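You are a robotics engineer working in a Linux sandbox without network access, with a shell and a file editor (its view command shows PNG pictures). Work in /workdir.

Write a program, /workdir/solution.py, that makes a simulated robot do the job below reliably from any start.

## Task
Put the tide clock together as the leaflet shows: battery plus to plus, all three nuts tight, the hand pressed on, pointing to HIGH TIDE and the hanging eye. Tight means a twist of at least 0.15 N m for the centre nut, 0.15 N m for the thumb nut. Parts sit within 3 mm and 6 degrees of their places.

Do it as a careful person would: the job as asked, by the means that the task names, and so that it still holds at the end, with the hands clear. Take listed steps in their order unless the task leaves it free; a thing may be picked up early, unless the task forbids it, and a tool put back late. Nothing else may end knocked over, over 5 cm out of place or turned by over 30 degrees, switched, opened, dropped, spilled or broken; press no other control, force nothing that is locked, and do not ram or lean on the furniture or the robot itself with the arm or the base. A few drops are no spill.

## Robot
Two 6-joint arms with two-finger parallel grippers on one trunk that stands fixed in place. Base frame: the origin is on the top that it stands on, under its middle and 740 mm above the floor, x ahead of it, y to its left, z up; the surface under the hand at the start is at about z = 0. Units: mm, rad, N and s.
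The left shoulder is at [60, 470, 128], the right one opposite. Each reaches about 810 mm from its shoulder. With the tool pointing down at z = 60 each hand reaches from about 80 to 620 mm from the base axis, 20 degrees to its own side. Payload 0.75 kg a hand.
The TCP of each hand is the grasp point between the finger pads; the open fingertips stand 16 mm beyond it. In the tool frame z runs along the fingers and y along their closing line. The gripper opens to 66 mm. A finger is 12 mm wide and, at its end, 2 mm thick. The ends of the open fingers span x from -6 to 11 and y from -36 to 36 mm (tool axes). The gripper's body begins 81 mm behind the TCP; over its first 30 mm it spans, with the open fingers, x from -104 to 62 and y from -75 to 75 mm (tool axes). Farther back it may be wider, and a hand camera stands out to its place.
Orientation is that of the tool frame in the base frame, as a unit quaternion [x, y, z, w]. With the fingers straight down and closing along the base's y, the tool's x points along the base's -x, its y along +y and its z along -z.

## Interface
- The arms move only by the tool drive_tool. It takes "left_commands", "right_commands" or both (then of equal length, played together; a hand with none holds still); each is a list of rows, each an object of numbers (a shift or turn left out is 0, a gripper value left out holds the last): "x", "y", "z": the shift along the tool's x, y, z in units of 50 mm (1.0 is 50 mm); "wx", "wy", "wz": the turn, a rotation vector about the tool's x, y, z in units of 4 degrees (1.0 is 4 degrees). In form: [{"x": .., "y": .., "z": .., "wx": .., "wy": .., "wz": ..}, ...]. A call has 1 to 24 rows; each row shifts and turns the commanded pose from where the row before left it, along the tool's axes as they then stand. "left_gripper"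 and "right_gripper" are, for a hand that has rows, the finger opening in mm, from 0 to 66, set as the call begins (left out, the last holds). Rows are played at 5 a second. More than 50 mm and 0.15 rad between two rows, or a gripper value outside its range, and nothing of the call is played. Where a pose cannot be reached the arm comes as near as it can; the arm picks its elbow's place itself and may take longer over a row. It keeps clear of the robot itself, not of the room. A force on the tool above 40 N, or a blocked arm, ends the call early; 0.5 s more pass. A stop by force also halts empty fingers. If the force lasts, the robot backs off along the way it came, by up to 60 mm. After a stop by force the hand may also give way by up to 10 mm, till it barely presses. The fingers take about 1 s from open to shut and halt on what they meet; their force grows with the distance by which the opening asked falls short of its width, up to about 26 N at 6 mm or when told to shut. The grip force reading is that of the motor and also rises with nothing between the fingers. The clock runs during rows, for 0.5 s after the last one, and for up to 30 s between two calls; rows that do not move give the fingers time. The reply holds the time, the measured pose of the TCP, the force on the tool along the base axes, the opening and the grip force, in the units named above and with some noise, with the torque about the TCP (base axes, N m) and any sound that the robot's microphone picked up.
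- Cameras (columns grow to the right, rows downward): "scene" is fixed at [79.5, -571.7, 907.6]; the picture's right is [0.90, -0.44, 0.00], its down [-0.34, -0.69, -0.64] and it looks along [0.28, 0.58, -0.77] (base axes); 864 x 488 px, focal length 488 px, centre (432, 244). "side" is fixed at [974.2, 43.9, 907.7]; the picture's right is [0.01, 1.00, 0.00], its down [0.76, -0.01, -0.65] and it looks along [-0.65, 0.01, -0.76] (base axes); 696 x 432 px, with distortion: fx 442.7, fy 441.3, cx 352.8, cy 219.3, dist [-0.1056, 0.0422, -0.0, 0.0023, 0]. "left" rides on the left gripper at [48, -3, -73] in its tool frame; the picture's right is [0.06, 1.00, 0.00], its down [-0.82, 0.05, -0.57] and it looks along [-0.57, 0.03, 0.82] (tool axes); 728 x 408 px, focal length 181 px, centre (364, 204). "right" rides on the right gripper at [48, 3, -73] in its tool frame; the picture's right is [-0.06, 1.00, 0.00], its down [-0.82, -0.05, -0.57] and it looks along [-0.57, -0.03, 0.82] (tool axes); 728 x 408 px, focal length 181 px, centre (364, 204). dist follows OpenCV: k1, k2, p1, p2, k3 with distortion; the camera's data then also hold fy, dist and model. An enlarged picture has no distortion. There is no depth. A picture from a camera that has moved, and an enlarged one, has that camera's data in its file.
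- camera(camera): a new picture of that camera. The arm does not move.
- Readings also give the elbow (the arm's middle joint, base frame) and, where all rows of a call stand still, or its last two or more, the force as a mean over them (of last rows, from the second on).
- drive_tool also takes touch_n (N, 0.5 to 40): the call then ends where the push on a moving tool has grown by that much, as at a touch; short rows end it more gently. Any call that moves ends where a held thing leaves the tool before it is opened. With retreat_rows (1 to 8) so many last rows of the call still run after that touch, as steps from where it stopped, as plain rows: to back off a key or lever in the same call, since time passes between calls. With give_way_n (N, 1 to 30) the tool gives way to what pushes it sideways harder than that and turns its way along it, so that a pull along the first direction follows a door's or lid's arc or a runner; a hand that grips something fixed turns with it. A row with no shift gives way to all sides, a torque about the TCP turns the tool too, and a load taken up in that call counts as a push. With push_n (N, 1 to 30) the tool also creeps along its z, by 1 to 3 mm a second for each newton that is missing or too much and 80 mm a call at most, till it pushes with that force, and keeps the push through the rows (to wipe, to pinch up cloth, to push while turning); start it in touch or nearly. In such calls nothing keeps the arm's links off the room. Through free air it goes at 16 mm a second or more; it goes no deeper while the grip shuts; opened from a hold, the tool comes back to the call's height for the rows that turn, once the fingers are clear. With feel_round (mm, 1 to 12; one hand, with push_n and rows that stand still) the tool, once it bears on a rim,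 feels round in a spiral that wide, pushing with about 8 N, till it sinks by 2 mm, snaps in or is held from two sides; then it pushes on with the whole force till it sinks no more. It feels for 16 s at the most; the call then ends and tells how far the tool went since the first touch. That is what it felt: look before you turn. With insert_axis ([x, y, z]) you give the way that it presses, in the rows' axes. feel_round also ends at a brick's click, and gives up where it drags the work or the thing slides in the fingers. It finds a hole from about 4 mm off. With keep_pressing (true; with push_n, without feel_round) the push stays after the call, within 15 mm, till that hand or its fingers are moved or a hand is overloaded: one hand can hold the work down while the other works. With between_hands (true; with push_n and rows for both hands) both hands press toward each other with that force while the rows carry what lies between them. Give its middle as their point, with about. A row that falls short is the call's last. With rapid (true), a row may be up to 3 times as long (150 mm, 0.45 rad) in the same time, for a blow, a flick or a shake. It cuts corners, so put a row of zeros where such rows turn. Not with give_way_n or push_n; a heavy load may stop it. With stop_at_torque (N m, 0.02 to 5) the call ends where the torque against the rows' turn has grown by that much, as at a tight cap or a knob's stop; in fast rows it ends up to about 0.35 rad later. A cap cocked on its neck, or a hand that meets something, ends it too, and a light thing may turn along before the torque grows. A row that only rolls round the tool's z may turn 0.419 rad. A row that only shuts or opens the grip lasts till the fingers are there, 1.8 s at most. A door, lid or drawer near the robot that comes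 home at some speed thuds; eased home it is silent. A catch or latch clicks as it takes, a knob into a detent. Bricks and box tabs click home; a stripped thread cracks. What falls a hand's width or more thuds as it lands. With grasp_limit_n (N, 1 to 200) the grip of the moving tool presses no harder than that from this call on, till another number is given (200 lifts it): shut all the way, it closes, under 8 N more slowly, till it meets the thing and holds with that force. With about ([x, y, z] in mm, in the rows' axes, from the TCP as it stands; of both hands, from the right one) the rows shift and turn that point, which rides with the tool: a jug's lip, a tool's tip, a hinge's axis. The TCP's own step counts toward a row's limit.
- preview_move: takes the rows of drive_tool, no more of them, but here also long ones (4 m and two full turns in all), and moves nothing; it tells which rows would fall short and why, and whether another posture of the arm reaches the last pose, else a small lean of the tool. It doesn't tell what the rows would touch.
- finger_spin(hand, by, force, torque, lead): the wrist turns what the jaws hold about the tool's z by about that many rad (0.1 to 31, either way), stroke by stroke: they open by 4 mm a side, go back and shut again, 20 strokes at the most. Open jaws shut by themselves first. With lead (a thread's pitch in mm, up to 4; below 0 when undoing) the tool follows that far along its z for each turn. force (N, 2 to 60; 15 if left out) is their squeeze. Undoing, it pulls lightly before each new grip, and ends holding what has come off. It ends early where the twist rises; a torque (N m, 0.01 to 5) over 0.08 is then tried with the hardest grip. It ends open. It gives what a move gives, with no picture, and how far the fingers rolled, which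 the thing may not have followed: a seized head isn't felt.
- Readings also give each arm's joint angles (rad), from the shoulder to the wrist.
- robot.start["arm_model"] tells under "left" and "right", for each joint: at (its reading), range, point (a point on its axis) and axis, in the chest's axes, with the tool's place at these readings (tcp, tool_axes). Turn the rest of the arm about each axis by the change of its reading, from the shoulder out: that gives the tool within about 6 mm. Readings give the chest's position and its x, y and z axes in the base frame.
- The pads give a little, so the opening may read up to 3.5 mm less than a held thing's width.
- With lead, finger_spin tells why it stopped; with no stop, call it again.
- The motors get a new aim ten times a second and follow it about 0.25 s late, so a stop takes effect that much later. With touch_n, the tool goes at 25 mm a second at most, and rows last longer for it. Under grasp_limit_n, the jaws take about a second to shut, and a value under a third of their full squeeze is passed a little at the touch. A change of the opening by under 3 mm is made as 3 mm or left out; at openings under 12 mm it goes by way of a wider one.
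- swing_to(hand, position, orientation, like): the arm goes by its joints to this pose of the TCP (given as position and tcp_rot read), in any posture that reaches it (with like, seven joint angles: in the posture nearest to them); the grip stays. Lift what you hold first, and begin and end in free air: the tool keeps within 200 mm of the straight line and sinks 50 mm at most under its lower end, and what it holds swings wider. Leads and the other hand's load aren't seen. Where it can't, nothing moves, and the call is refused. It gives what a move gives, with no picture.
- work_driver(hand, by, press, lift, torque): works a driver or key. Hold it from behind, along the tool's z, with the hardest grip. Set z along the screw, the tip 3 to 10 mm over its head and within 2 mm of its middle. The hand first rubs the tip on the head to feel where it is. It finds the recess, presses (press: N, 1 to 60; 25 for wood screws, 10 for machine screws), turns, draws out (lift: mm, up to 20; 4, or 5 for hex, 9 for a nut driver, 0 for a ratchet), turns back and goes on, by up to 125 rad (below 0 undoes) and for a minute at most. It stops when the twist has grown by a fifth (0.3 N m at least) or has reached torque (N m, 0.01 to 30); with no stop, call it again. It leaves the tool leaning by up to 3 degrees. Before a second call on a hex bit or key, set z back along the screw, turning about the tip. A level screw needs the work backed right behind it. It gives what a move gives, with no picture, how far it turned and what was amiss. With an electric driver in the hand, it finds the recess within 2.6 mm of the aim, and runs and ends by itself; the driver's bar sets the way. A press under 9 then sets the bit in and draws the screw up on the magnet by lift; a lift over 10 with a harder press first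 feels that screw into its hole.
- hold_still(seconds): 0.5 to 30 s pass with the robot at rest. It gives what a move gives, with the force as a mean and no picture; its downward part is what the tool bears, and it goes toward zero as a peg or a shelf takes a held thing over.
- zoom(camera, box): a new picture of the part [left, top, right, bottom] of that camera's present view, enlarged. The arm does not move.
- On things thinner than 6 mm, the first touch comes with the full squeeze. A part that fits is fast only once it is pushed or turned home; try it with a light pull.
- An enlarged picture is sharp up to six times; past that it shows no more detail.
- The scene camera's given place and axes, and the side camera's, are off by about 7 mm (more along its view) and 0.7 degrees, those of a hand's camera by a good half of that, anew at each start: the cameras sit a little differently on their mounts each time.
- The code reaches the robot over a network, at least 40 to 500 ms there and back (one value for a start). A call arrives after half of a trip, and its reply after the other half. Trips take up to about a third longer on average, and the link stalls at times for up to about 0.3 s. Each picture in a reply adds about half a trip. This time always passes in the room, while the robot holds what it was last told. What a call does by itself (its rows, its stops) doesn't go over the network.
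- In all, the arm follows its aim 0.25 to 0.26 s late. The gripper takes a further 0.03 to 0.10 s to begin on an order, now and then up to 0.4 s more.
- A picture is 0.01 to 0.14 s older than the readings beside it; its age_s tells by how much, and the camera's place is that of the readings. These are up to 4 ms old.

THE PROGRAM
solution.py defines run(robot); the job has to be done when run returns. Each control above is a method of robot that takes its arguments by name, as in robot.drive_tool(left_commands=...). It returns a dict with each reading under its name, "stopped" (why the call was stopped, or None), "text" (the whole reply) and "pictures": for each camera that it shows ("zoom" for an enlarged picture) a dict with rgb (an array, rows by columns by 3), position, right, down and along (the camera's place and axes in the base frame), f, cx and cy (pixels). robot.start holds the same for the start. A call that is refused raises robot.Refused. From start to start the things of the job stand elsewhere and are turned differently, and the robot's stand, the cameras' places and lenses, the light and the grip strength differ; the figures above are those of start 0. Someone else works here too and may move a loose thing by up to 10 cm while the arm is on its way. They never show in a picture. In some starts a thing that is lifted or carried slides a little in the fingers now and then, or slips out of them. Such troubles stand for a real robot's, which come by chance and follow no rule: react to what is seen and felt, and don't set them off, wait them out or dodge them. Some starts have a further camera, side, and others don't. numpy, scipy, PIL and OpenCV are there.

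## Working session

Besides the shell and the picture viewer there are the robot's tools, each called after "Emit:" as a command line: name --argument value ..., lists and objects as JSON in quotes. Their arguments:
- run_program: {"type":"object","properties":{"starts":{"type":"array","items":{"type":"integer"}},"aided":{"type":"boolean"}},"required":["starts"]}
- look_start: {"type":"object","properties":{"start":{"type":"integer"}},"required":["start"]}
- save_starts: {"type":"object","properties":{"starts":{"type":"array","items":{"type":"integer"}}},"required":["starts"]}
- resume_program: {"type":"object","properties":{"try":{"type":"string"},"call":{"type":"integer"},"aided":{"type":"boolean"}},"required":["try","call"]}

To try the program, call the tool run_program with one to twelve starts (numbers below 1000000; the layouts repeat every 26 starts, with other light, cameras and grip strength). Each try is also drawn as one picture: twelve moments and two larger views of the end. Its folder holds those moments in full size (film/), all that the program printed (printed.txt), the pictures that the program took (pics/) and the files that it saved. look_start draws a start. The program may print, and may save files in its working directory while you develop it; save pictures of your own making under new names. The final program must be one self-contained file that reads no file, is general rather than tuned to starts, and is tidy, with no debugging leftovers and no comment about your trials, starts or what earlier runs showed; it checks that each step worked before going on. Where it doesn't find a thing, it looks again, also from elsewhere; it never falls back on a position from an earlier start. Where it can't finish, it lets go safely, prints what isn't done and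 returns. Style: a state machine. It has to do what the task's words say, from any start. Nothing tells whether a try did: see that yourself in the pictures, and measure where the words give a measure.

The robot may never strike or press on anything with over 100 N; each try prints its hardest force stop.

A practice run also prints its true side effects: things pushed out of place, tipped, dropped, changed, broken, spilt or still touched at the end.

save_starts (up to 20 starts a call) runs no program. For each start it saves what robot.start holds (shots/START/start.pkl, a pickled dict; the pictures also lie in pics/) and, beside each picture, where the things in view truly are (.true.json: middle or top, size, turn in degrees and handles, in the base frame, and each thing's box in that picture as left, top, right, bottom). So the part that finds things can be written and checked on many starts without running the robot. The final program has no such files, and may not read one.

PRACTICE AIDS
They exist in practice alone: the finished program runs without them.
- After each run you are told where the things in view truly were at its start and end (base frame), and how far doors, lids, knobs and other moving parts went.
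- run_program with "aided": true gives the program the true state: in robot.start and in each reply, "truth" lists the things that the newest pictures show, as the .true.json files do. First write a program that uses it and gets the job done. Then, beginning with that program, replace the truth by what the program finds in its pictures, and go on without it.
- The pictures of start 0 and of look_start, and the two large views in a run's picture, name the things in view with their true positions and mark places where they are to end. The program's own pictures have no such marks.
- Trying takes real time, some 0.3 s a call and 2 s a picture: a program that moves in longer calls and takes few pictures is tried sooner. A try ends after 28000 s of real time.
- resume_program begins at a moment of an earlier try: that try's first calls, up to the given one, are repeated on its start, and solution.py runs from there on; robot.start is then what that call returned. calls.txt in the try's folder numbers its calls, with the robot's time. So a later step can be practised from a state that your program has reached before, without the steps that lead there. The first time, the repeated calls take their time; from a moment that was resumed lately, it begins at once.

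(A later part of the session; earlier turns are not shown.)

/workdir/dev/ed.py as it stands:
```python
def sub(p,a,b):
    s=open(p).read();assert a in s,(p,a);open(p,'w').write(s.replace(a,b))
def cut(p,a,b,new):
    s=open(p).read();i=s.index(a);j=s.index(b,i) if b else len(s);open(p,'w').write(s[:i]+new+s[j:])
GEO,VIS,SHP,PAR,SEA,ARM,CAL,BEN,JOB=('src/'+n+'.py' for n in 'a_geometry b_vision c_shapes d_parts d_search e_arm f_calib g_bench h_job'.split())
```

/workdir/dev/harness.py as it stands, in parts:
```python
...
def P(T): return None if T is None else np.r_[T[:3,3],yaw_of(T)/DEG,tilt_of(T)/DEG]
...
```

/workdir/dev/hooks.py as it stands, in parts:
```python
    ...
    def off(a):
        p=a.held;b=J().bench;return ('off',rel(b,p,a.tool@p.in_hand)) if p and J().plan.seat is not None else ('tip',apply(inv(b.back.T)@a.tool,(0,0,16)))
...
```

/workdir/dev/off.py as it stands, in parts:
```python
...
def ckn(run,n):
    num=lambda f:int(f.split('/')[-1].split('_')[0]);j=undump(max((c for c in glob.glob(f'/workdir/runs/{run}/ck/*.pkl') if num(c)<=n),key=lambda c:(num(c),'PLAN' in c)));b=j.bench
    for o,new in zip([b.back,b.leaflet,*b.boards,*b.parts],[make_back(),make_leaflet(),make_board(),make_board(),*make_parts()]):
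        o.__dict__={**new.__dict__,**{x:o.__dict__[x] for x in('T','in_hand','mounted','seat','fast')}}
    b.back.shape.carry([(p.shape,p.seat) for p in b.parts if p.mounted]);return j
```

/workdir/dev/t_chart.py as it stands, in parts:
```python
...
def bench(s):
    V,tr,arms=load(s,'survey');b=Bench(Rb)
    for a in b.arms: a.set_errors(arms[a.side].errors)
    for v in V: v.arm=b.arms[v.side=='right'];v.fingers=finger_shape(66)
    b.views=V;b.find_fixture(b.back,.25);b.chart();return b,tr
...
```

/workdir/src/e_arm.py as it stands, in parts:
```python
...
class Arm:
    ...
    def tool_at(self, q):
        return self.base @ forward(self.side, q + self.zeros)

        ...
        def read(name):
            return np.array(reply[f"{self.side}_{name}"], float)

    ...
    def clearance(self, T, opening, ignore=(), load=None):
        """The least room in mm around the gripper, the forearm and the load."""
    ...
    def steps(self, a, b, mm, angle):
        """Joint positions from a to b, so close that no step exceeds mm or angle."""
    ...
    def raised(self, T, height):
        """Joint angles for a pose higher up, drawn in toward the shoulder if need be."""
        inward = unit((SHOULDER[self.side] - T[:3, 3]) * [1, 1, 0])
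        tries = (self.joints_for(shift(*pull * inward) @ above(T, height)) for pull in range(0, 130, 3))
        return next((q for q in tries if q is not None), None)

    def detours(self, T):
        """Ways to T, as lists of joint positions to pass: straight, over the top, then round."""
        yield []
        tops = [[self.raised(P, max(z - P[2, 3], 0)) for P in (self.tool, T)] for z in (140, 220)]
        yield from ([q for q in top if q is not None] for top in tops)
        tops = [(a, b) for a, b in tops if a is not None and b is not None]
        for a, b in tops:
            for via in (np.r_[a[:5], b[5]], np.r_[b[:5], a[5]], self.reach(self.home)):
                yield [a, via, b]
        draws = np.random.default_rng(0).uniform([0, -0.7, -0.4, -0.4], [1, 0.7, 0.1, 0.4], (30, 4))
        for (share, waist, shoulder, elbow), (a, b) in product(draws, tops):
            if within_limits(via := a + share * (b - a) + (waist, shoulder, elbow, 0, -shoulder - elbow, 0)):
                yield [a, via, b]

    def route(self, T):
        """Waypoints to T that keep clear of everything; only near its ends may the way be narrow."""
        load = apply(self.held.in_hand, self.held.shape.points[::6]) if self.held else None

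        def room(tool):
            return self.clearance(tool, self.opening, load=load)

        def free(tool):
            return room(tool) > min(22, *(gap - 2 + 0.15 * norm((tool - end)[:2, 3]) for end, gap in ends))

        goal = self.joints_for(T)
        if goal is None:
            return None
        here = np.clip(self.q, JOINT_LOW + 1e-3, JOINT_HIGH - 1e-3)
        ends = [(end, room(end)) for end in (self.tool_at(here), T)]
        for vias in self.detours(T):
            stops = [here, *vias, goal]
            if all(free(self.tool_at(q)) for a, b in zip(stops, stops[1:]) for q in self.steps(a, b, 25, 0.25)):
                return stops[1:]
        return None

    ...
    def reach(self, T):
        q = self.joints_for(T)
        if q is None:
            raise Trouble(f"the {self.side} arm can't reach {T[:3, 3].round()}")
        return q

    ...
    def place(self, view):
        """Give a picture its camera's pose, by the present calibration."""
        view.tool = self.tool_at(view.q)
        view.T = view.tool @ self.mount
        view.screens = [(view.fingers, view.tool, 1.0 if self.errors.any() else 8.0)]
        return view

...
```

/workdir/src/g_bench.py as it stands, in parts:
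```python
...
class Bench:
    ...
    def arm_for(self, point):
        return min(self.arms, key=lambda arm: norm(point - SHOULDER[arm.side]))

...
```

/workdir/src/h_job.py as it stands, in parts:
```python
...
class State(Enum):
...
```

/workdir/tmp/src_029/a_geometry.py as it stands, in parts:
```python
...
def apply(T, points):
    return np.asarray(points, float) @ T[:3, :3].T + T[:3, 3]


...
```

```bash
cd /workdir && cat src/h_job.py | head -420
```

```text
# ---------------------------------------------------------------- planning

RIGHTING_LEANS = [(-33, 68), (-33, 47), (47, -33), (-20, 47), (0, 0), (20, 20), (-20, -20)]
PAD_MIDDLE = 3.4


class Plan:
    """Who takes a part and how, where it is to be put, and on which seat of the back, if on any."""

    def __init__(self, cost, arm=None, grasp=None, opening=None, place=None):
        self.cost, self.arm, self.grasp, self.opening, self.place = cost, arm, grasp, opening, place
        self.seat = None


def strain(arm, T, opening, part, headroom=HOVER):
    """How awkward a tool pose is: infinite where it is out of reach or collides."""
    q, top = arm.joints_for(T), arm.joints_for(above(T, headroom + 3))
    if q is None or top is None:
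        return np.inf
    room = min(arm.clearance(above(T, height), opening, [part]) for height in (0, 25))
    if room < 0.3:
        return np.inf
    return (3 * ramp(q[2], 1.0, 0.4) + 2 * ramp(q[4], 0.5, 0.1) + abs(q[3]) + 0.1 * abs(q[5])
            + ramp(abs(q[5]), 2.4, 3) + 1.5 * ramp(room, 2.5, 0))


def best_plan(arms, grasps, part, T, places):
    """The easiest way to bring a part from pose T, or from the hand, to one of the places."""
    best, known = Plan(np.inf), {}

    def strain_at(arm, tool, opening):
        key = (arm.side, *tool.round(2).ravel())
        if key not in known:
            known[key] = strain(arm, tool, opening, part, HOVER + part.entry)
        return known[key]

    for grasp, arm, gap in product(sorted(grasps, key=lambda grasp: grasp.cost), arms, (16, 9)):
        cost, opening = grasp.cost + (gap < 16), min(grasp.width + gap, OPEN)
        if cost < best.cost and T is not None:
            cost += strain(arm, T @ grasp.T, opening, part)
            cost += sum(2 * ramp(norm(between(failed, T @ grasp.T) / np.repeat([25, 0.4], 3)), 1, 0)
                        for failed in part.failed_grasps)
        if cost < best.cost:
            costs = [cost + strain_at(arm, place @ grasp.T, grasp.width + 8) for place in places]
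            if min(costs) < best.cost:
                best = Plan(min(costs), arm, grasp, opening, places[np.argmin(costs)])
    return best


def mounting_plan(bench, part, T):
    """Nuts are turned by the wrist, so they have to be held square, and by the nearer arm.

    An arm at full stretch is unsteady and slow to lift, so it is a last resort for any part.
    """
    places = [bench.back.T @ seat for seat in part.seats]
    point, best = places[0][:3, 3], Plan(np.inf)
    grasps = [grasp for grasp in part.grasps if grasp.width == part.width and not (part.is_nut and grasp.lean)]
    for arm in [bench.arm_for(point)] if part.is_nut else bench.arms:
        plan = best_plan([arm], grasps, part, T, places)
        plan.cost += 4 * ramp(norm((point - SHOULDER[arm.side])[:2]), 575, 600)
        if plan.cost < best.cost:
            best, plan.seat = plan, inv(bench.back.T) @ plan.place
    return best


def handy_spots(bench, part, start, count):
    """Free spots within easy reach of the arms that have to handle the part."""
    spots = bench.free_spots(part.extent + 14)
    ends = (start, apply(bench.back.T @ part.seats[0], part.face))
    shoulders = [SHOULDER[bench.arm_for(end).side] for end in ends]
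    stretch = np.max([np.abs(norm((spots - shoulder)[:, :2], axis=1) - 350) for shoulder in shoulders], axis=0)
    rank = np.maximum(stretch, 90) + 0.05 * norm(spots - start, axis=1) + 60 * ramp(norm(spots, axis=1), 190, 90)
    for _ in range(min(count, len(spots))):
        spot = spots[rank.argmin()]
        rank[norm(spots - spot, axis=1) < 30] += 1000
        yield spot


def relay_plan(bench, arms, grasps, part):
    """A way to lay the part on a free spot from which it is easily mounted."""
    best = Plan(np.inf)
    for spot in handy_spots(bench, part, arms[0].tool[:3, 3] if part.T is None else part.spot, 8):
        places = [part.lying(spot, yaw) for yaw in angles(8)]
        costs = np.array([mounting_plan(bench, part, T).cost for T in places[:1 if part.is_nut else 8]])
        if costs.min() < best.cost:
            easy = [T for T, cost in zip(places, np.resize(costs, 8)) if cost < costs.min() + 0.5]
            plan = best_plan(arms, grasps, part, part.T, easy)
            plan.cost += costs.min()
            best = min(best, plan, key=lambda plan: plan.cost)
    return best


def headway(tool, ground):
    """How much a tool has to be raised for its fingertips to clear the ground."""
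    return max(ground + 1.5 - apply(tool, grid([-6, 9], [0], [16]))[:, 2].min(), 0)


def righting_plan(bench, part):
    """A fallen part is taken with the hand leaning one way, and put down with it leaning the other.

    Where there is no room for that, it is first brought into the open as it lies.
    """
    T = part.T @ spin(Z, np.arctan2(part.T[2, 1], part.T[2, 0]) * part.is_nut)
    spots, best = list(handy_spots(bench, part, part.spot, 3)), Plan(np.inf)
    for (before, after), (point, axis, width), way in product(np.radians(RIGHTING_LEANS), part.holds, (1, -1)):
        x, y, slope = way * T[:3, :3] @ axis
        tool = pointing_down(apply(T, point), np.arctan2(x, -y), before) @ shift(-PAD_MIDDLE, 0, -14)
        grasp = Grasp(inv(part.T) @ above(tool, headway(tool, max(part.lowest(T), 0))), width)
        turned = pose(pointing_down(0 * Z, 0, after) @ inv(grasp.T))
        grasp.cost = 10 * tilt_of(turned) + abs(slope) * width / 2
        fits = finger_shape(width + 2).distance(apply(inv(grasp.T), part.shape.points)).min() > 0
        if fits and abs(slope) < 0.3 and grasp.cost < best.cost and tilt_of(turned) < tilt_of(T) + 0.1:
            lift = headway(part.lying(0 * Z, 0, turned) @ grasp.T, 0)
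            places = [part.lying(spot + lift * Z, yaw, turned) for spot in spots for yaw in angles(8)]
            best = min(best, best_plan(bench.arms, [grasp], part, part.T, places), key=lambda plan: plan.cost)
    return best


# ------------------------------------------------------- the state machine

NUT_OPENING, PUSH = 38, 31
EIGHTH, WRIST_END = np.pi / 4, 2.96
STROKE, NUT_AXLE = 7 * EIGHTH, shift(PAD_MIDDLE) @ DOWN
TIGHT, FIRM = 0.28, 0.19            # N m over a free nut's drag: the aim, and enough if the jaws yield
TWIST_RATE = 0.8                    # N m per rad, once a nut is on its seat
DIAL_LEAD = 0.8 * DEG               # tightening drags the dial back by about this much
NUDGES = [0 * Z, 0 * Z, *ring(0.9, 0, count=4)[[0, 2, 1, 3]]]


class State(Enum):
    SURVEY = auto()
    CALIBRATE = auto()
    LOCATE_BACK = auto()
    CHOOSE = auto()
    LOCATE = auto()
    CHECK = auto()
    PLAN_PICK = auto()
    PICK = auto()
    LAY_DOWN = auto()
    CARRY = auto()
    ALIGN = auto()
    INSERT = auto()
    PRESS = auto()
    TURN_DIAL = auto()
    SCREW = auto()
    TIGHTEN = auto()
    LOOSEN = auto()
    RECOVER = auto()
    FINISH = auto()
    END = auto()


PATIENCE = {State.SURVEY: 3, State.PICK: 16, State.RECOVER: 14, State.PRESS: 5, State.TIGHTEN: 8}


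class Job:
    """Each state is a method that does one step, checks it, and names the next state."""

    def __init__(self, robot):
        self.bench, self.state, self.visits = Bench(robot), State.SURVEY, Counter()
        self.part = self.plan = self.arm = self.origin = None
        self.misses, self.wound, self.drags, self.heights = 0, -STROKE / 2, [0.04], []
        self.dial_in_doubt = False

    def step(self):
        self.visits[self.state, self.part] += 1
        if self.visits[self.state, self.part] > PATIENCE.get(self.state, 45):
            self.state = State.FINISH
        try:
            self.state = getattr(self, self.state.name.lower())()
        except Exception as trouble:
            print(f"{self.state.name}: {trouble}")
            self.state = State.RECOVER

    # ---- finding out what is to be done

    def survey(self):
        bench = self.bench
        bench.leaflet.T = bench.back.T = None
        for arm in bench.arms:
            arm.set_errors(0 * ERROR_SIZES)
        bench.survey()
        bench.find_fixture(bench.leaflet, 0.5)
        bench.find_fixture(bench.back, 0.25)
        return State.CALIBRATE

    def calibrate(self):
        bench = self.bench
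        bench.leaflet.T = bench.leaflet.T @ shift(-40)
        for arm, freedom in zip(bench.arms, (30, 0.001)):
            bench.calibrate(arm, freedom)
        bench.chart()
        return State.CHOOSE

    def locate_back(self):
        self.bench.locate(self.bench.back)
        return State.CARRY if self.arm and self.arm.held else State.CHOOSE

    def choose(self):
        self.part = next((part for part in self.bench.parts if not part.mounted), None)
        return State.LOCATE if self.part else State.FINISH

    def locate(self):
        self.bench.locate(self.part)
        return State.CHECK

    def check(self):
        """Judge by where the part is what it needs next."""
        bench, part = self.bench, self.part
        aside, height, tilt, yaw = bench.offset(part, part.T)
        seated = aside < 3.5 and abs(height) < 2.2 and tilt < (9 if part.is_nut else 5) * DEG
        if part.is_nut and aside < 6 and abs(height) < part.thread + 2.5 and not (part.fast and seated):
            return State.SCREW
        if part.crown and aside < 2.5 and -2 < height < 8 and abs(yaw) < 4 * DEG and (height > 1.5 or not part.fast):
            return State.PRESS
        if part is bench.dial and seated and bench.centre_nut.fast and abs(yaw) > 4 * DEG:
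            return State.LOOSEN
        if part is bench.dial and seated and not bench.centre_nut.fast and abs(yaw - DIAL_LEAD) > 2.2 * DEG:
            return State.TURN_DIAL
        if seated and (part.is_nut or abs(yaw) < 5.5 * DEG):
            bench.set_mounted(part, True)
            return State.CHOOSE
        if part.seat is None:
            return State.PLAN_PICK
        part.seat = None        # it ought to be in place: a second look, before it is taken again
        return State.LOCATE_BACK

    def plan_pick(self):
        bench, part = self.bench, self.part
        if part.fallen(part.T):
            self.plan = righting_plan(bench, part)
        else:
            direct = mounting_plan(bench, part, part.T)
            relay = relay_plan(bench, bench.arms, part.grasps, part) if direct.cost > 3 else Plan(np.inf)
            self.plan = direct if direct.cost < relay.cost + 2 else relay
        if self.plan.arm is None:
            raise Trouble(f"neither hand can get at the {part.name}")
        self.arm = self.plan.arm
        return State.PICK

    # ---- moving a part

    def pick(self):
        bench, part, arm, plan = self.bench, self.part, self.arm, self.plan
        arm.hover(part.T @ plan.grasp.T, HOVER)
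        if not bench.glance(arm, part, spread(1.5, 0.5), (-3, 3)):
            return State.LOCATE
        part.failed_grasps.append(part.T @ plan.grasp.T)
        arm.grip(plan.opening)
        arm.lower(part.T @ plan.grasp.T, (1.2, 1.2))
        arm.grip(0, rows=3)
        if abs(arm.opening - plan.grasp.width + 1) > 2.2:
            raise Trouble(f"the fingers missed the {part.name}")
        self.origin, self.misses = part.T, 0
        part.in_hand, part.T, part.fast, arm.held = inv(arm.tool) @ part.T, None, False, part
        arm.rise(HOVER + 10, rest=3)
        part.failed_grasps.pop()
        if plan.seat is None:
            return State.LAY_DOWN
        bench.watch_load(arm)
        return State.CARRY

    def lay_down(self):
        goal = self.plan.place @ self.plan.grasp.T
        self.arm.hover(goal, HOVER + 10)
        with suppress(Trouble):
            self.arm.lower(above(goal, 10), (4, 3))
        self.arm.set_down()
        return State.LOCATE

    def start_over(self):
        """Lay the held part down, so as to take it anew."""
        planned = self.plan.grasp
        self.plan = relay_plan(self.bench, [self.arm], [Grasp(inv(self.part.in_hand), planned.width)], self.part)
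        if self.plan.arm is None:
            self.plan = Plan(0, self.arm, planned, place=self.origin)
        return State.LAY_DOWN

    def over_seat(self, height):
        """The tool's pose that holds the part so high over its seat; after a miss, a little aside."""
        aside = NUDGES[self.misses % len(NUDGES)]
        return shift(*aside + height * Z) @ self.bench.back.T @ self.plan.seat @ inv(self.part.in_hand)

    def carry(self):
        bench, part, arm, plan = self.bench, self.part, self.arm, self.plan
        if part.is_nut:
            if tilt_of(DOWN @ part.in_hand) > 6 * DEG:
                return self.start_over()
            tool = arm.with_wrist_at(self.over_seat(0), -STROKE / 2, part.in_hand[:3, 3])
            plan.seat = upright(plan.seat[:3, 3], yaw_of(inv(bench.back.T) @ tool @ part.in_hand))
        arm.hover(self.over_seat(part.entry), HOVER)
        bench.watch_load(arm)
        return State.ALIGN if bench.back_stands(arm) else State.LOCATE_BACK

    def align(self):
        """Bring the part to just over the place where it enters, and see that it is in line."""
        bench, part, arm = self.bench, self.part, self.arm
        for _ in range(3):
            arm.lower(self.over_seat(part.entry + 3.5), (0.6, 2), apply(part.in_hand, part.guides))
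            bench.watch_load(arm)
            if not bench.back_stands(arm):
                raise Trouble("the back has moved")
            goal = self.over_seat(part.entry + 3.5)
            aside, _ = arm.miss(goal, apply(part.in_hand, part.guides))
            if aside < 1 and abs(yaw_of(goal @ inv(arm.tool))) < 1.5 * DEG:
                break
        return State.INSERT

    def insert(self):
        bench, part, arm = self.bench, self.part, self.arm
        part.seat = self.plan.seat
        arm.sink(self.over_seat(part.thread))
        if not arm.heard_snap:
            bench.watch_load(arm)
            _, height, _, yaw = bench.offset(part, arm.tool @ part.in_hand)
            if height > part.perch or part.crown and abs(yaw) > 3 * DEG:
                return self.try_again()
        if part.is_nut:
            return self.start_thread()
        if part.crown:
            arm.bear(PUSH)
            part.fast = arm.heard_snap
        arm.let_go()
        return State.LOCATE_BACK

    def try_again(self):
        self.misses += 1
        self.arm.rise(self.over_seat(self.part.entry + HOVER)[2, 3] - self.arm.tool[2, 3], rest=4)
        if self.misses % len(NUDGES) == 0:
            return self.start_over()
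        return State.CARRY if self.part.crown else State.LOCATE_BACK

    # ---- finishing a part in its place

    def touch(self, point, opening, ahead):
        """Set the fingertips down about a point. Returns the arm that did."""
        arm = self.bench.arm_for(point)
        T = arm.with_wrist_at(pointing_down(point) @ shift(-ahead, 0, -16), 0, ahead * X)
        arm.hover(T, HOVER + 15)
        arm.grip(opening)
        arm.lower(above(T, 5), (1, 2))
        arm.sink(T)
        return arm

    def press(self):
        """Push a part home with the shut fingertips."""
        part = self.part
        arm = self.touch(part.T[:3, 3] + part.crown * Z, 0, PAD_MIDDLE)
        arm.bear(PUSH)
        part.fast = True
        arm.withdraw()
        return State.LOCATE_BACK

    def turn_dial(self):
        """Turn the loose dial with both fingertips on its face."""
        dial = self.part
        yaw = self.bench.offset(dial, dial.T)[3] - DIAL_LEAD
        arm = self.touch(dial.spot, OPEN, 0)
        arm.roll(np.clip(yaw + 0.01 * np.sign(yaw), -2.5, 2.5), step=0.05)
        arm.withdraw()
        dial.T = dial.T @ spin(Z, -yaw)
        return State.LOCATE_BACK

    # ---- nuts

    def start_thread(self):
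        nut, arm = self.part, self.arm
        with suppress(Trouble):
            arm.twist(STROKE, nut.in_hand)
            arm.bear(6)
            self.bench.watch_load(arm)
        if self.bench.offset(nut, arm.tool @ nut.in_hand)[1] > nut.thread + 1.5:
            return self.try_again()
        self.drags, self.heights, self.dial_in_doubt = [0.04], [], nut is self.bench.centre_nut
        self.note_flats()
        arm.let_go()
        return State.SCREW

    def note_flats(self):
        """Work out how far the wrist can wind back so that the fingers meet the nut's flats."""
        on_corners = self.arm.opening > 0.96 * self.part.width
        self.wound = (self.arm.aim[5] + on_corners * EIGHTH / 2 + WRIST_END) % EIGHTH - WRIST_END

    def wind_back(self):
        self.note_flats()
        self.arm.roll(self.wound - self.arm.aim[5], NUT_OPENING)

    def nut_grip(self, ahead):
        """The tool's pose round the nut, with the wrist wound back."""
        T = pointing_down(self.part.T[:3, 3] + 5 * Z) @ shift(-ahead, 0, -16)
        return self.arm.with_wrist_at(T, self.wound, ahead * X)

    def sight_nut(self):
        """Look at the nut from over it. Returns its height above its seat."""
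        bench, nut, arm = self.bench, self.part, self.arm
        if norm(arm.tool[:3, 3] - nut.spot) > 30:
            arm.hover(self.nut_grip(0), HOVER)
            arm.grip(NUT_OPENING)
        if not bench.glance(arm, nut, spread(2, 0.3), (-4, 0, 4)):
            raise Trouble(f"the {nut.name} isn't on its thread")
        return bench.offset(nut, nut.T)[1]

    def bear_on_nut(self):
        """Grip the nut and lean on it, so that the back doesn't turn along."""
        self.arm.lower(self.nut_grip(PAD_MIDDLE), (0.9, 1))
        self.arm.grip(0)
        self.arm.bear(12)
        self.part.fast = False

    def leave_nut(self):
        """The centre nut may have dragged the dial round, so that is checked again."""
        self.heights, self.dial_in_doubt = [], False
        if self.part is self.bench.centre_nut:
            self.bench.set_mounted(self.bench.dial, False)
        self.arm.withdraw()
        return State.LOCATE_BACK

    def screw(self):
```

```bash
cd /workdir && sed -n 420,500p src/h_job.py; cat src/g_bench.py
```

```text
    def screw(self):
        """One stroke of the wrist, for as long as the nut is off its seat and goes down."""
        arm, heights = self.arm, self.heights
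        heights.append(self.sight_nut())
        eighths = int(8 * (heights[-1] - 0.7) / self.part.pitch)
        if eighths < 1 or len(heights) > 2 and heights[-3] - heights[-1] < 0.5:
            return self.leave_nut() if self.dial_in_doubt else State.TIGHTEN
        if np.any(arm.miss(self.nut_grip(0)) > (1.8, 2)):
            arm.lower(self.nut_grip(0), (0.9, 1.2))
        arm.roll(EIGHTH * min(eighths, (WRIST_END - arm.aim[5]) // EIGHTH), 0)
        self.drags.append(arm.torque[2])
        self.wind_back()
        return State.SCREW

    def tighten(self):
        """Twist in short steps till the torque is reached."""
        nut, arm = self.part, self.arm
        self.bear_on_nut()
        floor = (self.bench.back.T @ nut.seats[0])[2, 3] + 1.2
        twists, flats = [0.0], arm.opening
        while not nut.fast and arm.aim[5] < 2.6 and apply(arm.tool, 16 * Z)[2] > floor:
            arm.twist(np.clip((TIGHT + 0.03 - twists[-1]) / TWIST_RATE, 0.08, 0.06 * len(twists) + 0.1), NUT_AXLE)
            twist = arm.torque[2] - np.median(self.drags)
            if twist > FIRM:
                arm.drive([arm.aim] * 3)
                twist = (twist + arm.torque[2] - np.median(self.drags)) / 2
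            twists.append(twist)
            flats, firm = min(flats, arm.opening), sum(twist > FIRM for twist in twists)
            nut.fast = twist > TIGHT or firm > (0 if arm.opening > flats + 0.4 else 3)
            if sum(twist > TIGHT / 2 for twist in twists) > 6:
                break
        self.note_flats()
        return self.leave_nut()

    def loosen(self):
        """Undo the centre nut a little, so that the dial can be turned."""
        self.part, self.wound = self.bench.centre_nut, self.wound % EIGHTH
        self.sight_nut()
        self.bear_on_nut()
        self.arm.twist(-3 * EIGHTH, NUT_AXLE)
        self.note_flats()
        return self.leave_nut()

    # ---- when something went wrong, and the end

    def recover(self):
        bench, part, arm = self.bench, self.part, self.arm
        if part is None:
            return State.SURVEY
        if arm and arm.held and arm.opening > max(self.plan.grasp.width - 5, 1):
            self.misses += 1
            arm.rise(np.clip(150 - arm.tool[2, 3], 10, HOVER))
            return State.LOCATE_BACK if self.plan.seat is not None and self.misses % 3 else self.start_over()
        if arm and arm.held:
            part.T, arm.held = part.lying(apply(arm.tool @ part.in_hand, part.face) * [1, 1, 0], 0), None
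        for arm in bench.arms:
            arm.withdraw()
        return State.LOCATE_BACK

    def finish(self):
        for arm in self.bench.arms:
            for action in (arm.set_down, arm.withdraw, arm.park):
                with suppress(Exception):
                    action()
        undone = [part.name for part in self.bench.parts if not part.mounted]
        print(f"Not done: {', '.join(undone)}." if undone else "The tide clock is put together.")
        return State.END


def run(robot):
    job = Job(robot)
    while job.state is not State.END:
        job.step()


# --------------------------------------------------------------- the bench

SURVEY_SPOTS = {"right": [(x, -220, 0) for x in (510, 320, 130)],
                "left": [(x, 420, 0) for x in (130, 320, 510)] + [(x, 120, 0) for x in (510, 320, 130)]}


class Bench:
    """The arms, the things on the table, and the ways of finding out where they are."""

    def __init__(self, robot):
        self.stand = Thing("stand", stand_shape(), 2000, np.eye(4))
        self.leaflet, self.back = make_leaflet(), make_back()
        self.boards, self.parts = [make_board(), make_board()], make_parts()
        self.dial, self.centre_nut = self.parts[2:4]
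        self.things = [self.stand, self.leaflet, self.back, *self.boards, *self.parts]
        self.arms = left, right = [Arm(robot, side, self.things) for side in ("left", "right")]
        left.other, right.other = right, left
        self.views = []

    def lookalikes(self, part):
        """The other loose nuts: from afar one may be taken for another."""
        nuts = [nut for nut in self.parts if nut.is_nut and not nut.mounted]
        return [nut for nut in nuts if part in nuts and nut is not part and nut.T is not None]

    def nearest_seat(self, part, T):
        return min(part.seats, key=lambda seat: norm(between(self.back.T @ seat, T)[3:]))

    def offset(self, part, T):
        """How pose T differs from the part's seat: mm aside, mm above, tilt and turn."""
        seat = self.back.T @ self.nearest_seat(part, T)
        height = (apply(T, part.guides) - apply(seat, part.guides))[:, 2].max()
        return norm((T - seat)[:2, 3]), height, tilt_of(T @ inv(seat)), yaw_of(T @ inv(seat))

    def set_mounted(self, part, mounted):
        """A mounted part counts as a piece of the back."""
        if mounted:
            part.seat, part.T = self.nearest_seat(part, part.T), None
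        else:
            part.T = self.back.T @ part.seat
        part.mounted = mounted
        self.back.shape.carry([(p.shape, p.seat) for p in self.parts if p.mounted])

    def arm_for(self, point):
        return min(self.arms, key=lambda arm: norm(point - SHOULDER[arm.side]))

    def screen(self, views, target):
        """Mark in the views what the other known things cover."""
        open_to_view = (target, *self.boards, *self.lookalikes(target))
        covers = [(t.shape, t.T, 1.5) for t in self.things if t.T is not None and t not in open_to_view]
        for view in views:
            view.screens = view.screens[:1] + covers
            held = view.arm.held
            if held and held is not target:
                view.screens.append((held.shape, view.tool @ held.in_hand, 1.5))
        return views

    def peer(self, target, spot, radius, distance, aside=0.0):
        """Take a camera to where it has a clear view of the spot, and look."""
        arms = sorted(self.arms, key=lambda arm: norm(spot - SHOULDER[arm.side]))
        for lean, farther, arm, turned in product((0, 0.25, 0.5), (1, 1.35, 1.8), arms,
                                                  (0, 0.6, -0.6, 1.2, -1.2, 2, -2)):
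            way = spot - SHOULDER[arm.side]
            T = arm.vantage(spot, distance * farther, np.arctan2(way[1], way[0]) + turned, lean, aside)
            eye = apply(T, arm.mount[:3, 3])
            blocked = self.stand.shape.hides(spot[None] + 60 * unit(eye - spot), eye, -10)[0]
            if not blocked and arm.clearance(T, OPEN) > 25 and arm.route(T):
                arm.travel(T, rest=4)
                return self.screen([arm.look(spot, radius)], target)[0]
        raise Trouble(f"no camera can get a view of {spot.round()}")

    def survey(self):
        """Picture the whole table from high up."""
        self.views = []
        for arm in self.arms[::-1]:
            high = shift(z=90) @ arm.home
            arm.travel(high, rest=0)
            for spot in SURVEY_SPOTS[arm.side]:
                for lean, yaw in product((0, 0.2, 0.4, 0.6), (0, np.pi, 0.5, -0.5, 1, -1)):
                    T = arm.vantage(np.array(spot), 400, yaw, lean)
                    if arm.clearance(T, OPEN) > 25 and arm.joints_for(T)[4] < 2:
                        arm.travel(T, rest=3)
                        self.views.append(arm.picture(np.array([182, 0, 546, 204])))
                        break
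            arm.travel(high, rest=0)

    def find(self, thing, least=0.3):
        """Place a thing by the survey alone."""
        thing.T = next((T for mark, T in candidates(self.screen(self.views, thing), thing, 6 + 6 * thing.is_nut)
                        if mark > least and not (thing.is_nut and self.spoken_for(thing, T))), None)

    def spoken_for(self, nut, T):
        """Whether what looks like a nut here is another nut, or the hanging eye."""
        return self.claims(nut, T) or norm((apply(T, nut.face) - apply(self.back.T, EYE_X * X))[:2]) < 14

    def claims(self, part, T):
        """The lookalikes that are thought to lie at this pose."""
        return [nut for nut in self.lookalikes(part) if norm((nut.spot - apply(T, part.face))[:2]) < 18]

    def find_fixture(self, thing, least):
        self.find(thing, least)
        if thing.T is None:
            raise Trouble(f"the {thing.name} isn't to be seen")
        thing.T = upright(thing.T[:3, 3] * [1, 1, 0], yaw_of(thing.T))

    def chart(self):
        """Place all things that aren't on their seats yet by the survey, the big ones first."""
        loose = [part for part in sorted(self.parts, key=lambda part: -part.extent)
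                 if not part.mounted and (part.T is None or self.offset(part, part.T)[0] > 10)]
        for part in loose:
            part.T = None
        for view in self.views:
            view.arm.place(view)
        self.find_fixture(self.leaflet, 0.5)
        for board, (_, T) in zip(self.boards, candidates(self.views, self.boards[0], 10)):
            board.T = upright(T[:3, 3] * [1, 1, 0], yaw_of(T))
        for part in loose:
            self.find(part)

    def calibrate(self, arm, freedom):
        """Look at the fingers, then at the back from all sides, and fit the arm's errors."""
        rng = np.random.default_rng(0)
        back, fingers, sightings = self.back, None, []
        for _, T in zip(range(16), calibration_poses(arm, back.spot)):
            if len(sightings) == 9:
                break
            if not arm.route(T):
                continue
            arm.travel(T, rest=4)
            fingers = fingers or sight_fingers(arm, rng)
            view = arm.look(back.spot, 100 if sightings else 130)
            sighting = sight_back(view, back, rng)
            if fingers and sighting:
                sightings.append(sighting)
                back.T = fit_errors(arm, fingers, sightings, back.T, freedom)
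        if len(sightings) < 5:
            raise Trouble(f"the {arm.side} arm could not be calibrated")

    def near_back(self, T):
        return norm((T - self.back.T)[:2, 3]) < 130

    def possible(self, part, T):
        """No part hovers beside the back, and none lies in the leaflet, which shows pictures of them."""
        hovers = part.lowest(T) > part.level + 8 and not self.near_back(T)
        return not hovers and self.leaflet.shape.distance(apply(inv(self.leaflet.T) @ T, [part.core]))[0] > 6

    def inspect(self, part, guess):
        """Look closely, from two sides, where a part is thought to be. Its pose, if it is there."""
        spot = apply(guess, part.face)
        aside = 0.28 + 0.008 * max(arm.held.extent if arm.held else 0 for arm in self.arms)
        views = [self.peer(part, spot, part.extent + 14, 150 + part.extent, way * aside) for way in (-1, 1)]
        mark, T = close_fit(views, part, guess, LEDGES if part.seats and self.near_back(guess) else (0,))
        each = min(fit([view], part.shape, T, spread(0.5, 1), 1).share for view in views)
        needed = (0.25 if part is self.back else 0.4) + 0.12 * ramp(norm(apply(T, part.face) - spot), 2, 4)
        if min(mark, each + 0.05) < needed or not self.possible(part, T):
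            return None
        rivals = [nut for nut in self.parts if part.is_nut and nut.is_nut and not nut.mounted and nut.name != part.name]
        if rivals and mark < CLEAR + 0.1 and close_fit(views, rivals[0], T)[0] > mark:
            return None
        return part.at_rest(T)

    def leads(self, part):
        """Where to look for a part: where it was, on its seat, around there, on the back, all over the table."""
        def sighted(views, lifts, count):
            found = candidates(views, part, 4 + len(views), lifts)
            return [T for mark, T in found if mark > 0.2 and self.possible(part, T)][:count]

        def on_back():
            yield self.back.T @ part.seats[0] @ shift(z=part.thread)
            yield from sighted([self.peer(part, self.back.spot, self.back.extent, 230)], LEDGES, 3)

        if part.T is not None:
            yield part.T
            for aside in (-0.1, 0.1):
                yield from sighted([self.peer(part, part.spot, 120 + part.extent, 330, aside)], (0,), 2)
                if aside < 0 and part.seats and self.near_back(part.T):
                    yield from on_back()
        yield from (nut.T for nut in self.lookalikes(part))
        self.survey()
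        self.chart()
        yield from sighted(self.screen(self.views, part), (0,), 4)
        if part.seats:
            yield from on_back()

    def locate(self, part):
        for guess in self.leads(part):
            T = self.inspect(part, guess)
            if T is not None:
                for nut in self.claims(part, T):
                    nut.T = part.T
                part.T = T
                return
        raise Trouble(f"the {part.name} isn't to be seen")

    def glance(self, arm, thing, prior, strays):
        """Fit a thing anew from where the arm now stands. Tells whether it is still there."""
        views = self.screen([arm.look(thing.spot, thing.extent + 4)], thing)
        guesses = [thing.T] + [shift(x, y) @ thing.T for x in strays for y in strays]
        found = max((fit(views, thing.shape, T, prior, 3.5, thing.T) for T in guesses), key=lambda f: f.count)
        if found.share > 0.5:
            thing.T = thing.at_rest(found.T)
        return found.share > 0.5

    def back_stands(self, arm):
        """Whether the back is still where it was. If so, this arm's view of it is the one to go by."""
        back = self.back
        views = self.screen([arm.look(back.spot, back.extent)], back)
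        still = fit(views, back.shape, back.T, spread((1, 1, 0.05), 0.003), 2)
        moved = fit(views, back.shape, back.T, spread((10, 10, 0.3), (0.01, 0.01, 8)), 10)
        apart = np.any(np.abs(between(back.T, moved.T)) > np.repeat([2, 3 * DEG], 3))
        if still.share < 0.45 or apart and moved.count > 1.1 * still.count + 10:
            return False
        back.T = nudge(back.T, between(back.T, still.T) * [1, 1, 1, 0, 0, 0] * ramp(still.count, 0, 250))
        return True

    def watch_load(self, arm):
        """See how the held part sits between the fingers."""
        part = arm.held
        view = arm.look(apply(arm.tool @ part.in_hand, part.shape.points), 8)
        expected, pads = view.tool @ part.in_hand, inv(part.in_hand) @ shift(2, 0, 12)
        found = Fit(expected)
        for mm, degrees, count in ((1, 2, 8), (3, 8, 16), (4, 12, 16), (1.5, 3, 8), (0.7, 1.5, 8)):
            fits = [fit([view], part.shape, T @ inv(pads), spread(4, 8), 3, expected)
                    for T in jittered(found.T @ pads, mm, degrees, count)]
            found = max(found, *fits, key=lambda f: f.count * f.share)
        if found.share < 0.5 or arm.opening < 1:
            raise Trouble(f"the {part.name} isn't to be seen in the fingers")
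        part.in_hand = inv(view.tool) @ found.T

    def free_spots(self, radius):
        """Level places where the survey saw nothing and nothing is known to be."""
        tops = [TopView(view, 4, 2, TABLE_LOW, TABLE_HIGH) for view in self.screen(self.views, None)]
        points = tops[0].points
        nearest = np.argmin([norm(points - view.T[:3, 3], axis=2) + 1e4 * ~top.shown
                             for view, top in zip(self.views, tops)], axis=0)
        plain = np.choose(nearest, [top.shown & (np.max(top.edges(), axis=0) < 0.6) for top in tops])
        room = 2 * cv2.distanceTransform(np.pad(plain, 1).astype(np.uint8), cv2.DIST_L2, 5)[1:-1, 1:-1]
        spots = points[::8, ::8][room[::8, ::8] > radius] * [1, 1, 0]
        for board in self.boards:
            if board.T is not None:
                spots[board.shape.distance(apply(inv(board.T), spots)) < 0, 2] = BOARD_TOP
        return spots
```

```bash
cd /workdir && grep -n "def mounting_plan" -A14 tmp/src_029/h_job.py; cat tmp/q2.py; cat dev/ed.py; cat mk.sh; cat dev/drops2.py; cat dev/off.py
```

```text
52:def mounting_plan(bench, part, T):
53-    """Nuts are turned by the wrist, so they have to be held square, and by the nearer arm."""
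54-    places = [bench.back.T @ seat for seat in part.seats]
55-    arms = [bench.arm_for(places[0][:3, 3])] if part.is_nut else bench.arms
56-    grasps = [grasp for grasp in part.grasps if grasp.width == part.width and not (part.is_nut and grasp.lean)]
57-    plan = best_plan(arms, grasps, part, T, places)
58-    plan.seat = inv(bench.back.T) @ plan.place if plan.arm else None
59-    return plan
60-
61-
62-def handy_spots(bench, part, start, count):
63-    """Free spots within easy reach of the arms that have to handle the part."""
64-    spots = bench.free_spots(part.extent + 14)
65-    ends = (start, apply(bench.back.T @ part.seats[0], part.face))
66-    shoulders = [SHOULDER[bench.arm_for(end).side] for end in ends]
exec(open('/workdir/dev/off.py').read())
def show(j):
    b,p=j.bench,j.part;print('from',apply(p.T,p.core),'axis',p.T[:3,2])
    for i in range(4):
        if not p.fallen(p.T): break
        t=time.time();pl=righting_plan(b,p)
        if not pl.arm: print('  none');break
        p.T=pl.place;print('  ',pl.arm.side,round(pl.cost,1),apply(p.T,p.core),p.T[:3,2],'%.1fs'%(time.time()-t))
for n in (719,742,775): show(ckn('029_start112',n))
for c,a in (((158.5,-146.5,11),0),((185.5,-308.7,11),90)):
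    j=ckn('029_start111',613);j.part.T=upright(c,a*DEG+np.pi)@spin(Y,np.pi/2)@shift(*-j.part.core);j.bench.parts[7].T=None;show(j)
j=ckn('029_start105',269);a=j.arm;goal=j.plan.place@j.plan.grasp.T;t=time.time();print(a.route(a.tool_at(a.raised(goal,60))),time.time()-t)
for s in (104,106,109,111,112):
    n=min(int(f.split('/')[-1].split('_')[0]) for f in glob.glob(f'runs/029_start{s}/ck/*PLAN_PICK_rim*'));j=ckn(f'029_start{s}',n);t=time.time();j.plan_pick();pl=j.plan
    print(s,P(j.bench.back.T)[:2],pl.arm.side,round(pl.cost,2),pl.seat is None,P(pl.place),'q3',pl.arm.reach(pl.place@pl.grasp.T)[2].round(2),'%.1fs'%(time.time()-t),end=' ')
    if pl.seat is None: j.part.T=pl.place;j.plan_pick();pl=j.plan;print('->',pl.arm.side,round(pl.cost,2),pl.seat is None,'q3',pl.arm.reach(j.part.T@pl.grasp.T)[2].round(2),end='')
    print()
def sub(p,a,b):
    s=open(p).read();assert a in s,(p,a);open(p,'w').write(s.replace(a,b))
def cut(p,a,b,new):
    s=open(p).read();i=s.index(a);j=s.index(b,i) if b else len(s);open(p,'w').write(s[:i]+new+s[j:])
GEO,VIS,SHP,PAR,SEA,ARM,CAL,BEN,JOB=('src/'+n+'.py' for n in 'a_geometry b_vision c_shapes d_parts d_search e_arm f_calib g_bench h_job'.split())
#!/bin/bash
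# mk.sh [python lines appended]
cd /workdir; cat src/*.py dev/harness.py dev/hooks.py > solution.py; for a in "$@"; do if [ -f "$a" ]; then cat "$a"; else echo "$a"; fi >> solution.py; done; python3 -c "exec(open('solution.py').read()); make_parts()"
def EXPERIMENT(job):
    rng=np.random.default_rng(int(abs(_H['r'].start['left_position'][0])*10)+1);P_={'battery':.3,'movement':.15,'dial':.1,'rim':.15,'hand':.4}
    todo={id(p):rng.choice(['rise','rise','mid','mid','align'] if p.is_nut else ['rise','mid']) for p in job.bench.parts if rng.random()<P_.get(p.name,.3)}
    def drop(j):
        k=todo.pop(id(j.part));a=j.arm;w=a.opening;log('INJECT',j.part.name,k,P(a.tool@j.part.in_hand));a.grip(w+6);a.grip(0);raise Trouble(f'injected drop {j.part.name} {k}')
    def at_carry(j):
        k=todo.get(id(j.part));a=j.arm
        if k=='rise': a.hover(a.tool,-rng.uniform(0,35));drop(j)
        if k=='mid':
            route=a.route(a.tool_at(a.raised(j.over_seat(j.part.entry),HOVER)));path=[q+LIFT for x,y in zip([a.q,*route],route) for q in a.steps(x,y,42,.13)]
            a.move(a.steps(a.aim,path[0],42,.13)+path[1:max(2,int(len(path)*rng.uniform(.2,.8)))]);drop(j)
    def at_align(j):
        if todo.get(id(j.part))=='align': j.arm.hover(j.over_seat(j.part.entry),rng.uniform(8,25));drop(j)
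    hook(Job,'carry',None,at_carry);hook(Job,'align',None,at_align)
STOP=lambda job:_H['r'].t>3000 or job.visits[State.RECOVER,job.part]>5
exec(open('/workdir/dev/ld.py').read());exec(open('/workdir/dev/harness.py').read())
import time
def ck(run,pat):
    f=sorted(glob.glob(f'/workdir/runs/{run}/ck/*{pat}*.pkl'),key=lambda f:int(f.split('/')[-1].split('_')[0]))[-1]
    job=undump(f);b=job.bench
    for old,new in zip([b.back,b.leaflet,*b.boards,*b.parts],[make_back(),make_leaflet(),make_board(),make_board(),*make_parts()]):
        keep={k:old.__dict__[k] for k in('T','in_hand','mounted','seat','fast','failed_grasps') if k in old.__dict__};old.__dict__={**old.__dict__,**new.__dict__,**keep}
    return job
def ckn(run,n):
    num=lambda f:int(f.split('/')[-1].split('_')[0]);j=undump(max((c for c in glob.glob(f'/workdir/runs/{run}/ck/*.pkl') if num(c)<=n),key=lambda c:(num(c),'PLAN' in c)));b=j.bench
    for o,new in zip([b.back,b.leaflet,*b.boards,*b.parts],[make_back(),make_leaflet(),make_board(),make_board(),*make_parts()]):
        o.__dict__={**new.__dict__,**{x:o.__dict__[x] for x in('T','in_hand','mounted','seat','fast')}}
    b.back.shape.carry([(p.shape,p.seat) for p in b.parts if p.mounted]);return j
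```

```bash
cd /workdir && cat > tmp/e1.py <<'EOF'
exec(open('dev/ed.py').read())
old=open('tmp/src_029/h_job.py').read()
new=old[old.index('def mounting_plan'):old.index('def handy_spots')]
cut(JOB,'def mounting_plan','def handy_spots',new)
sub(JOB,'''        return State.CARRY if self.part.crown else State.LOCATE_BACK
''','''        stretched = self.arm is not self.bench.arm_for(self.bench.back.spot)
        return State.CARRY if self.part.crown or stretched and self.misses % 2 else State.LOCATE_BACK
''')
cut(ARM,'        tops = [(a, b) for a, b in tops if a is not None','    def route(','''        home = self.reach(self.home)
        for a, b in (top for top in tops if all(q is not None for q in top)):
            tucked_a, tucked_b = (np.r_[q[0], home[1:5], q[5]] for q in (a, b))
            for vias in ([np.r_[a[:5], b[5]]], [np.r_[b[:5], a[5]]], [home], [tucked_a], [tucked_b],
                         [tucked_a, tucked_b]):
                yield [a, *vias, b]

''')
EOF
python3 tmp/e1.py && ./mk.sh && cat > tmp/q3.py <<'EOF'
exec(open('/workdir/dev/off.py').read())
j=ckn('029_start105',269);a=j.arm;goal=j.plan.place@j.plan.grasp.T;t=time.time();T=a.tool_at(a.raised(goal,60));print(a.side,a.held and a.held.name,P(a.tool),P(T),a.q,a.reach(T));print(a.route(T),time.time()-t)
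load = apply(a.held.in_hand, a.held.shape.points[::6]) if a.held else None
for vias in a.detours(T):
    stops=[a.q,*vias,a.reach(T)]
    print(len(vias),[[int(max(-99,a.clearance(a.tool_at(q),a.opening,load=load))) for q in a.steps(x,y,25,.25)] for x,y in zip(stops,stops[1:])])
print(a.clearance(a.tool,a.opening,load=load),a.clearance(T,a.opening,load=load))
EOF
python3 tmp/q3.py; grep -n "def stand_shape" -A14 src/*.py
```

```text
right centre nut [   1.71 -139.87  189.54 -112.04  179.55] [130.72  68.1   79.51 109.45 179.52] [ 1.78 -0.06  1.77 -0.01  1.43 -0.72] [ 1.46  0.74  0.94 -0.    1.47 -0.35]
None 0.12307953834533691
0 [[-19, -23, -21, -18, -25, -27, -22, -30, -13, 0, 19, 34]]
2 [[5], [-22, -23, -20, -23, -28, -24, -23, -18, -2, 18, 34], [35, 35, 34]]
2 [[5, 5], [-18, -24, -22, -21, -29, -30, -26, -22, -30, -11, 0, 15, 30], [32, 34, 35, 36, 35, 34]]
3 [[5], [-11, -20], [-28, -19, -21, -23, -28, -26, -23, -19, -2, 17, 34], [35, 35, 34]]
3 [[5], [-19, -20, -16, -21, -28, -24, -20, -20, -5, 15, 36], [38, 34], [35, 35, 34]]
3 [[5], [-18, 0, 19, 37, 52, 61, 73, 92, 116, 134, 132, 131, 130, 130, 129, 128, 127, 127, 125, 124, 122, 119, 117, 117, 119], [121, 129, 139, 148, 158, 167, 176, 186, 195, 175, 166, 143, 131, 119, 105, 108, 112, 117, 123, 131, 140, 149, 149, 144, 138, 132, 126, 119, 112, 105, 89, 71, 52, 34], [35, 35, 34]]
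3 [[5], [18, 29, 43, 59, 76], [51, 25, 0, -18, -29, -26, -24, -25, -20, -22, -26, -10, 4, 21, 34], [35, 35, 34]]
3 [[5], [-6, 3, 28, 52, 73, 91, 105], [83, 60, 39, 16, -5, -18, -8, -3, 3, 11, 17, 23, 30, 34], [35, 35, 34]]
4 [[5], [18, 29, 43, 59, 76], [67, 80, 98, 105], [83, 60, 39, 16, -5, -18, -8, -3, 3, 11, 17, 23, 30, 34], [35, 35, 34]]
3 [[5, 5], [-11, -20], [-25, -17, -31, -19, -24, -30, -26, -21, -21, -14, 0, 15, 30], [32, 34, 35, 36, 35, 34]]
3 [[5, 5], [-16, -25, -20, -24, -25, -30, -26, -24, -20, -15, -2, 12, 27], [31, 30], [32, 34, 35, 36, 35, 34]]
3 [[5, 5], [-18, 0, 20, 38, 52, 61, 74, 93, 116, 133, 132, 130, 130, 129, 128, 127, 127, 126, 125, 123, 121, 119, 118, 119, 119], [124, 131, 141, 151, 161, 171, 181, 190, 195, 193, 191, 186, 177, 168, 142, 131, 137, 145, 153, 156, 150, 144, 138, 131, 125, 117, 110, 102, 105, 86, 67, 48, 30], [32, 34, 35, 36, 35, 34]]
3 [[5, 5], [21, 37, 56, 76], [52, 27, 3, -17, -24, -23, -16, -26, -21, -28, -19, -25, -11, 3, 16, 30], [32, 34, 35, 36, 35, 34]]
3 [[5, 5], [-6, 11, 41, 66, 88, 105], [85, 65, 45, 25, 5, -11, -18, -9, -5, 1, 7, 12, 17, 21, 25, 30], [32, 34, 35, 36, 35, 34]]
4 [[5, 5], [21, 37, 56, 76], [67, 80, 98, 105], [85, 65, 45, 25, 5, -11, -18, -9, -5, 1, 7, 12, 17, 21, 25, 30], [32, 34, 35, 36, 35, 34]]
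5.663447532264955 34.76412561157851
src/c_shapes.py:158:def stand_shape():
src/c_shapes.py-159-    """The robot's pole and the feet of its arms."""
src/c_shapes.py-160-    s = Shape(8)
src/c_shapes.py-161-    s.cylinder(24, 0, 1000)
src/c_shapes.py-162-    s.cylinder(46, 0, 55)
src/c_shapes.py-163-    for shoulder in SHOULDER.values():
src/c_shapes.py-164-        s.cylinder(105, 0, 15, shoulder[:2])
src/c_shapes.py-165-        s.cylinder(78, 0, 190, shoulder[:2])
src/c_shapes.py-166-    return s
src/c_shapes.py-167-
src/c_shapes.py-168-
src/c_shapes.py-169-@lru_cache
src/c_shapes.py-170-def gripper_points(opening):
src/c_shapes.py-171-    """Points on the gripper's hull in the tool's frame, and the room each should keep."""
src/c_shapes.py-172-    points = [(x, way * (opening / 2 + y), 16 - up)
```

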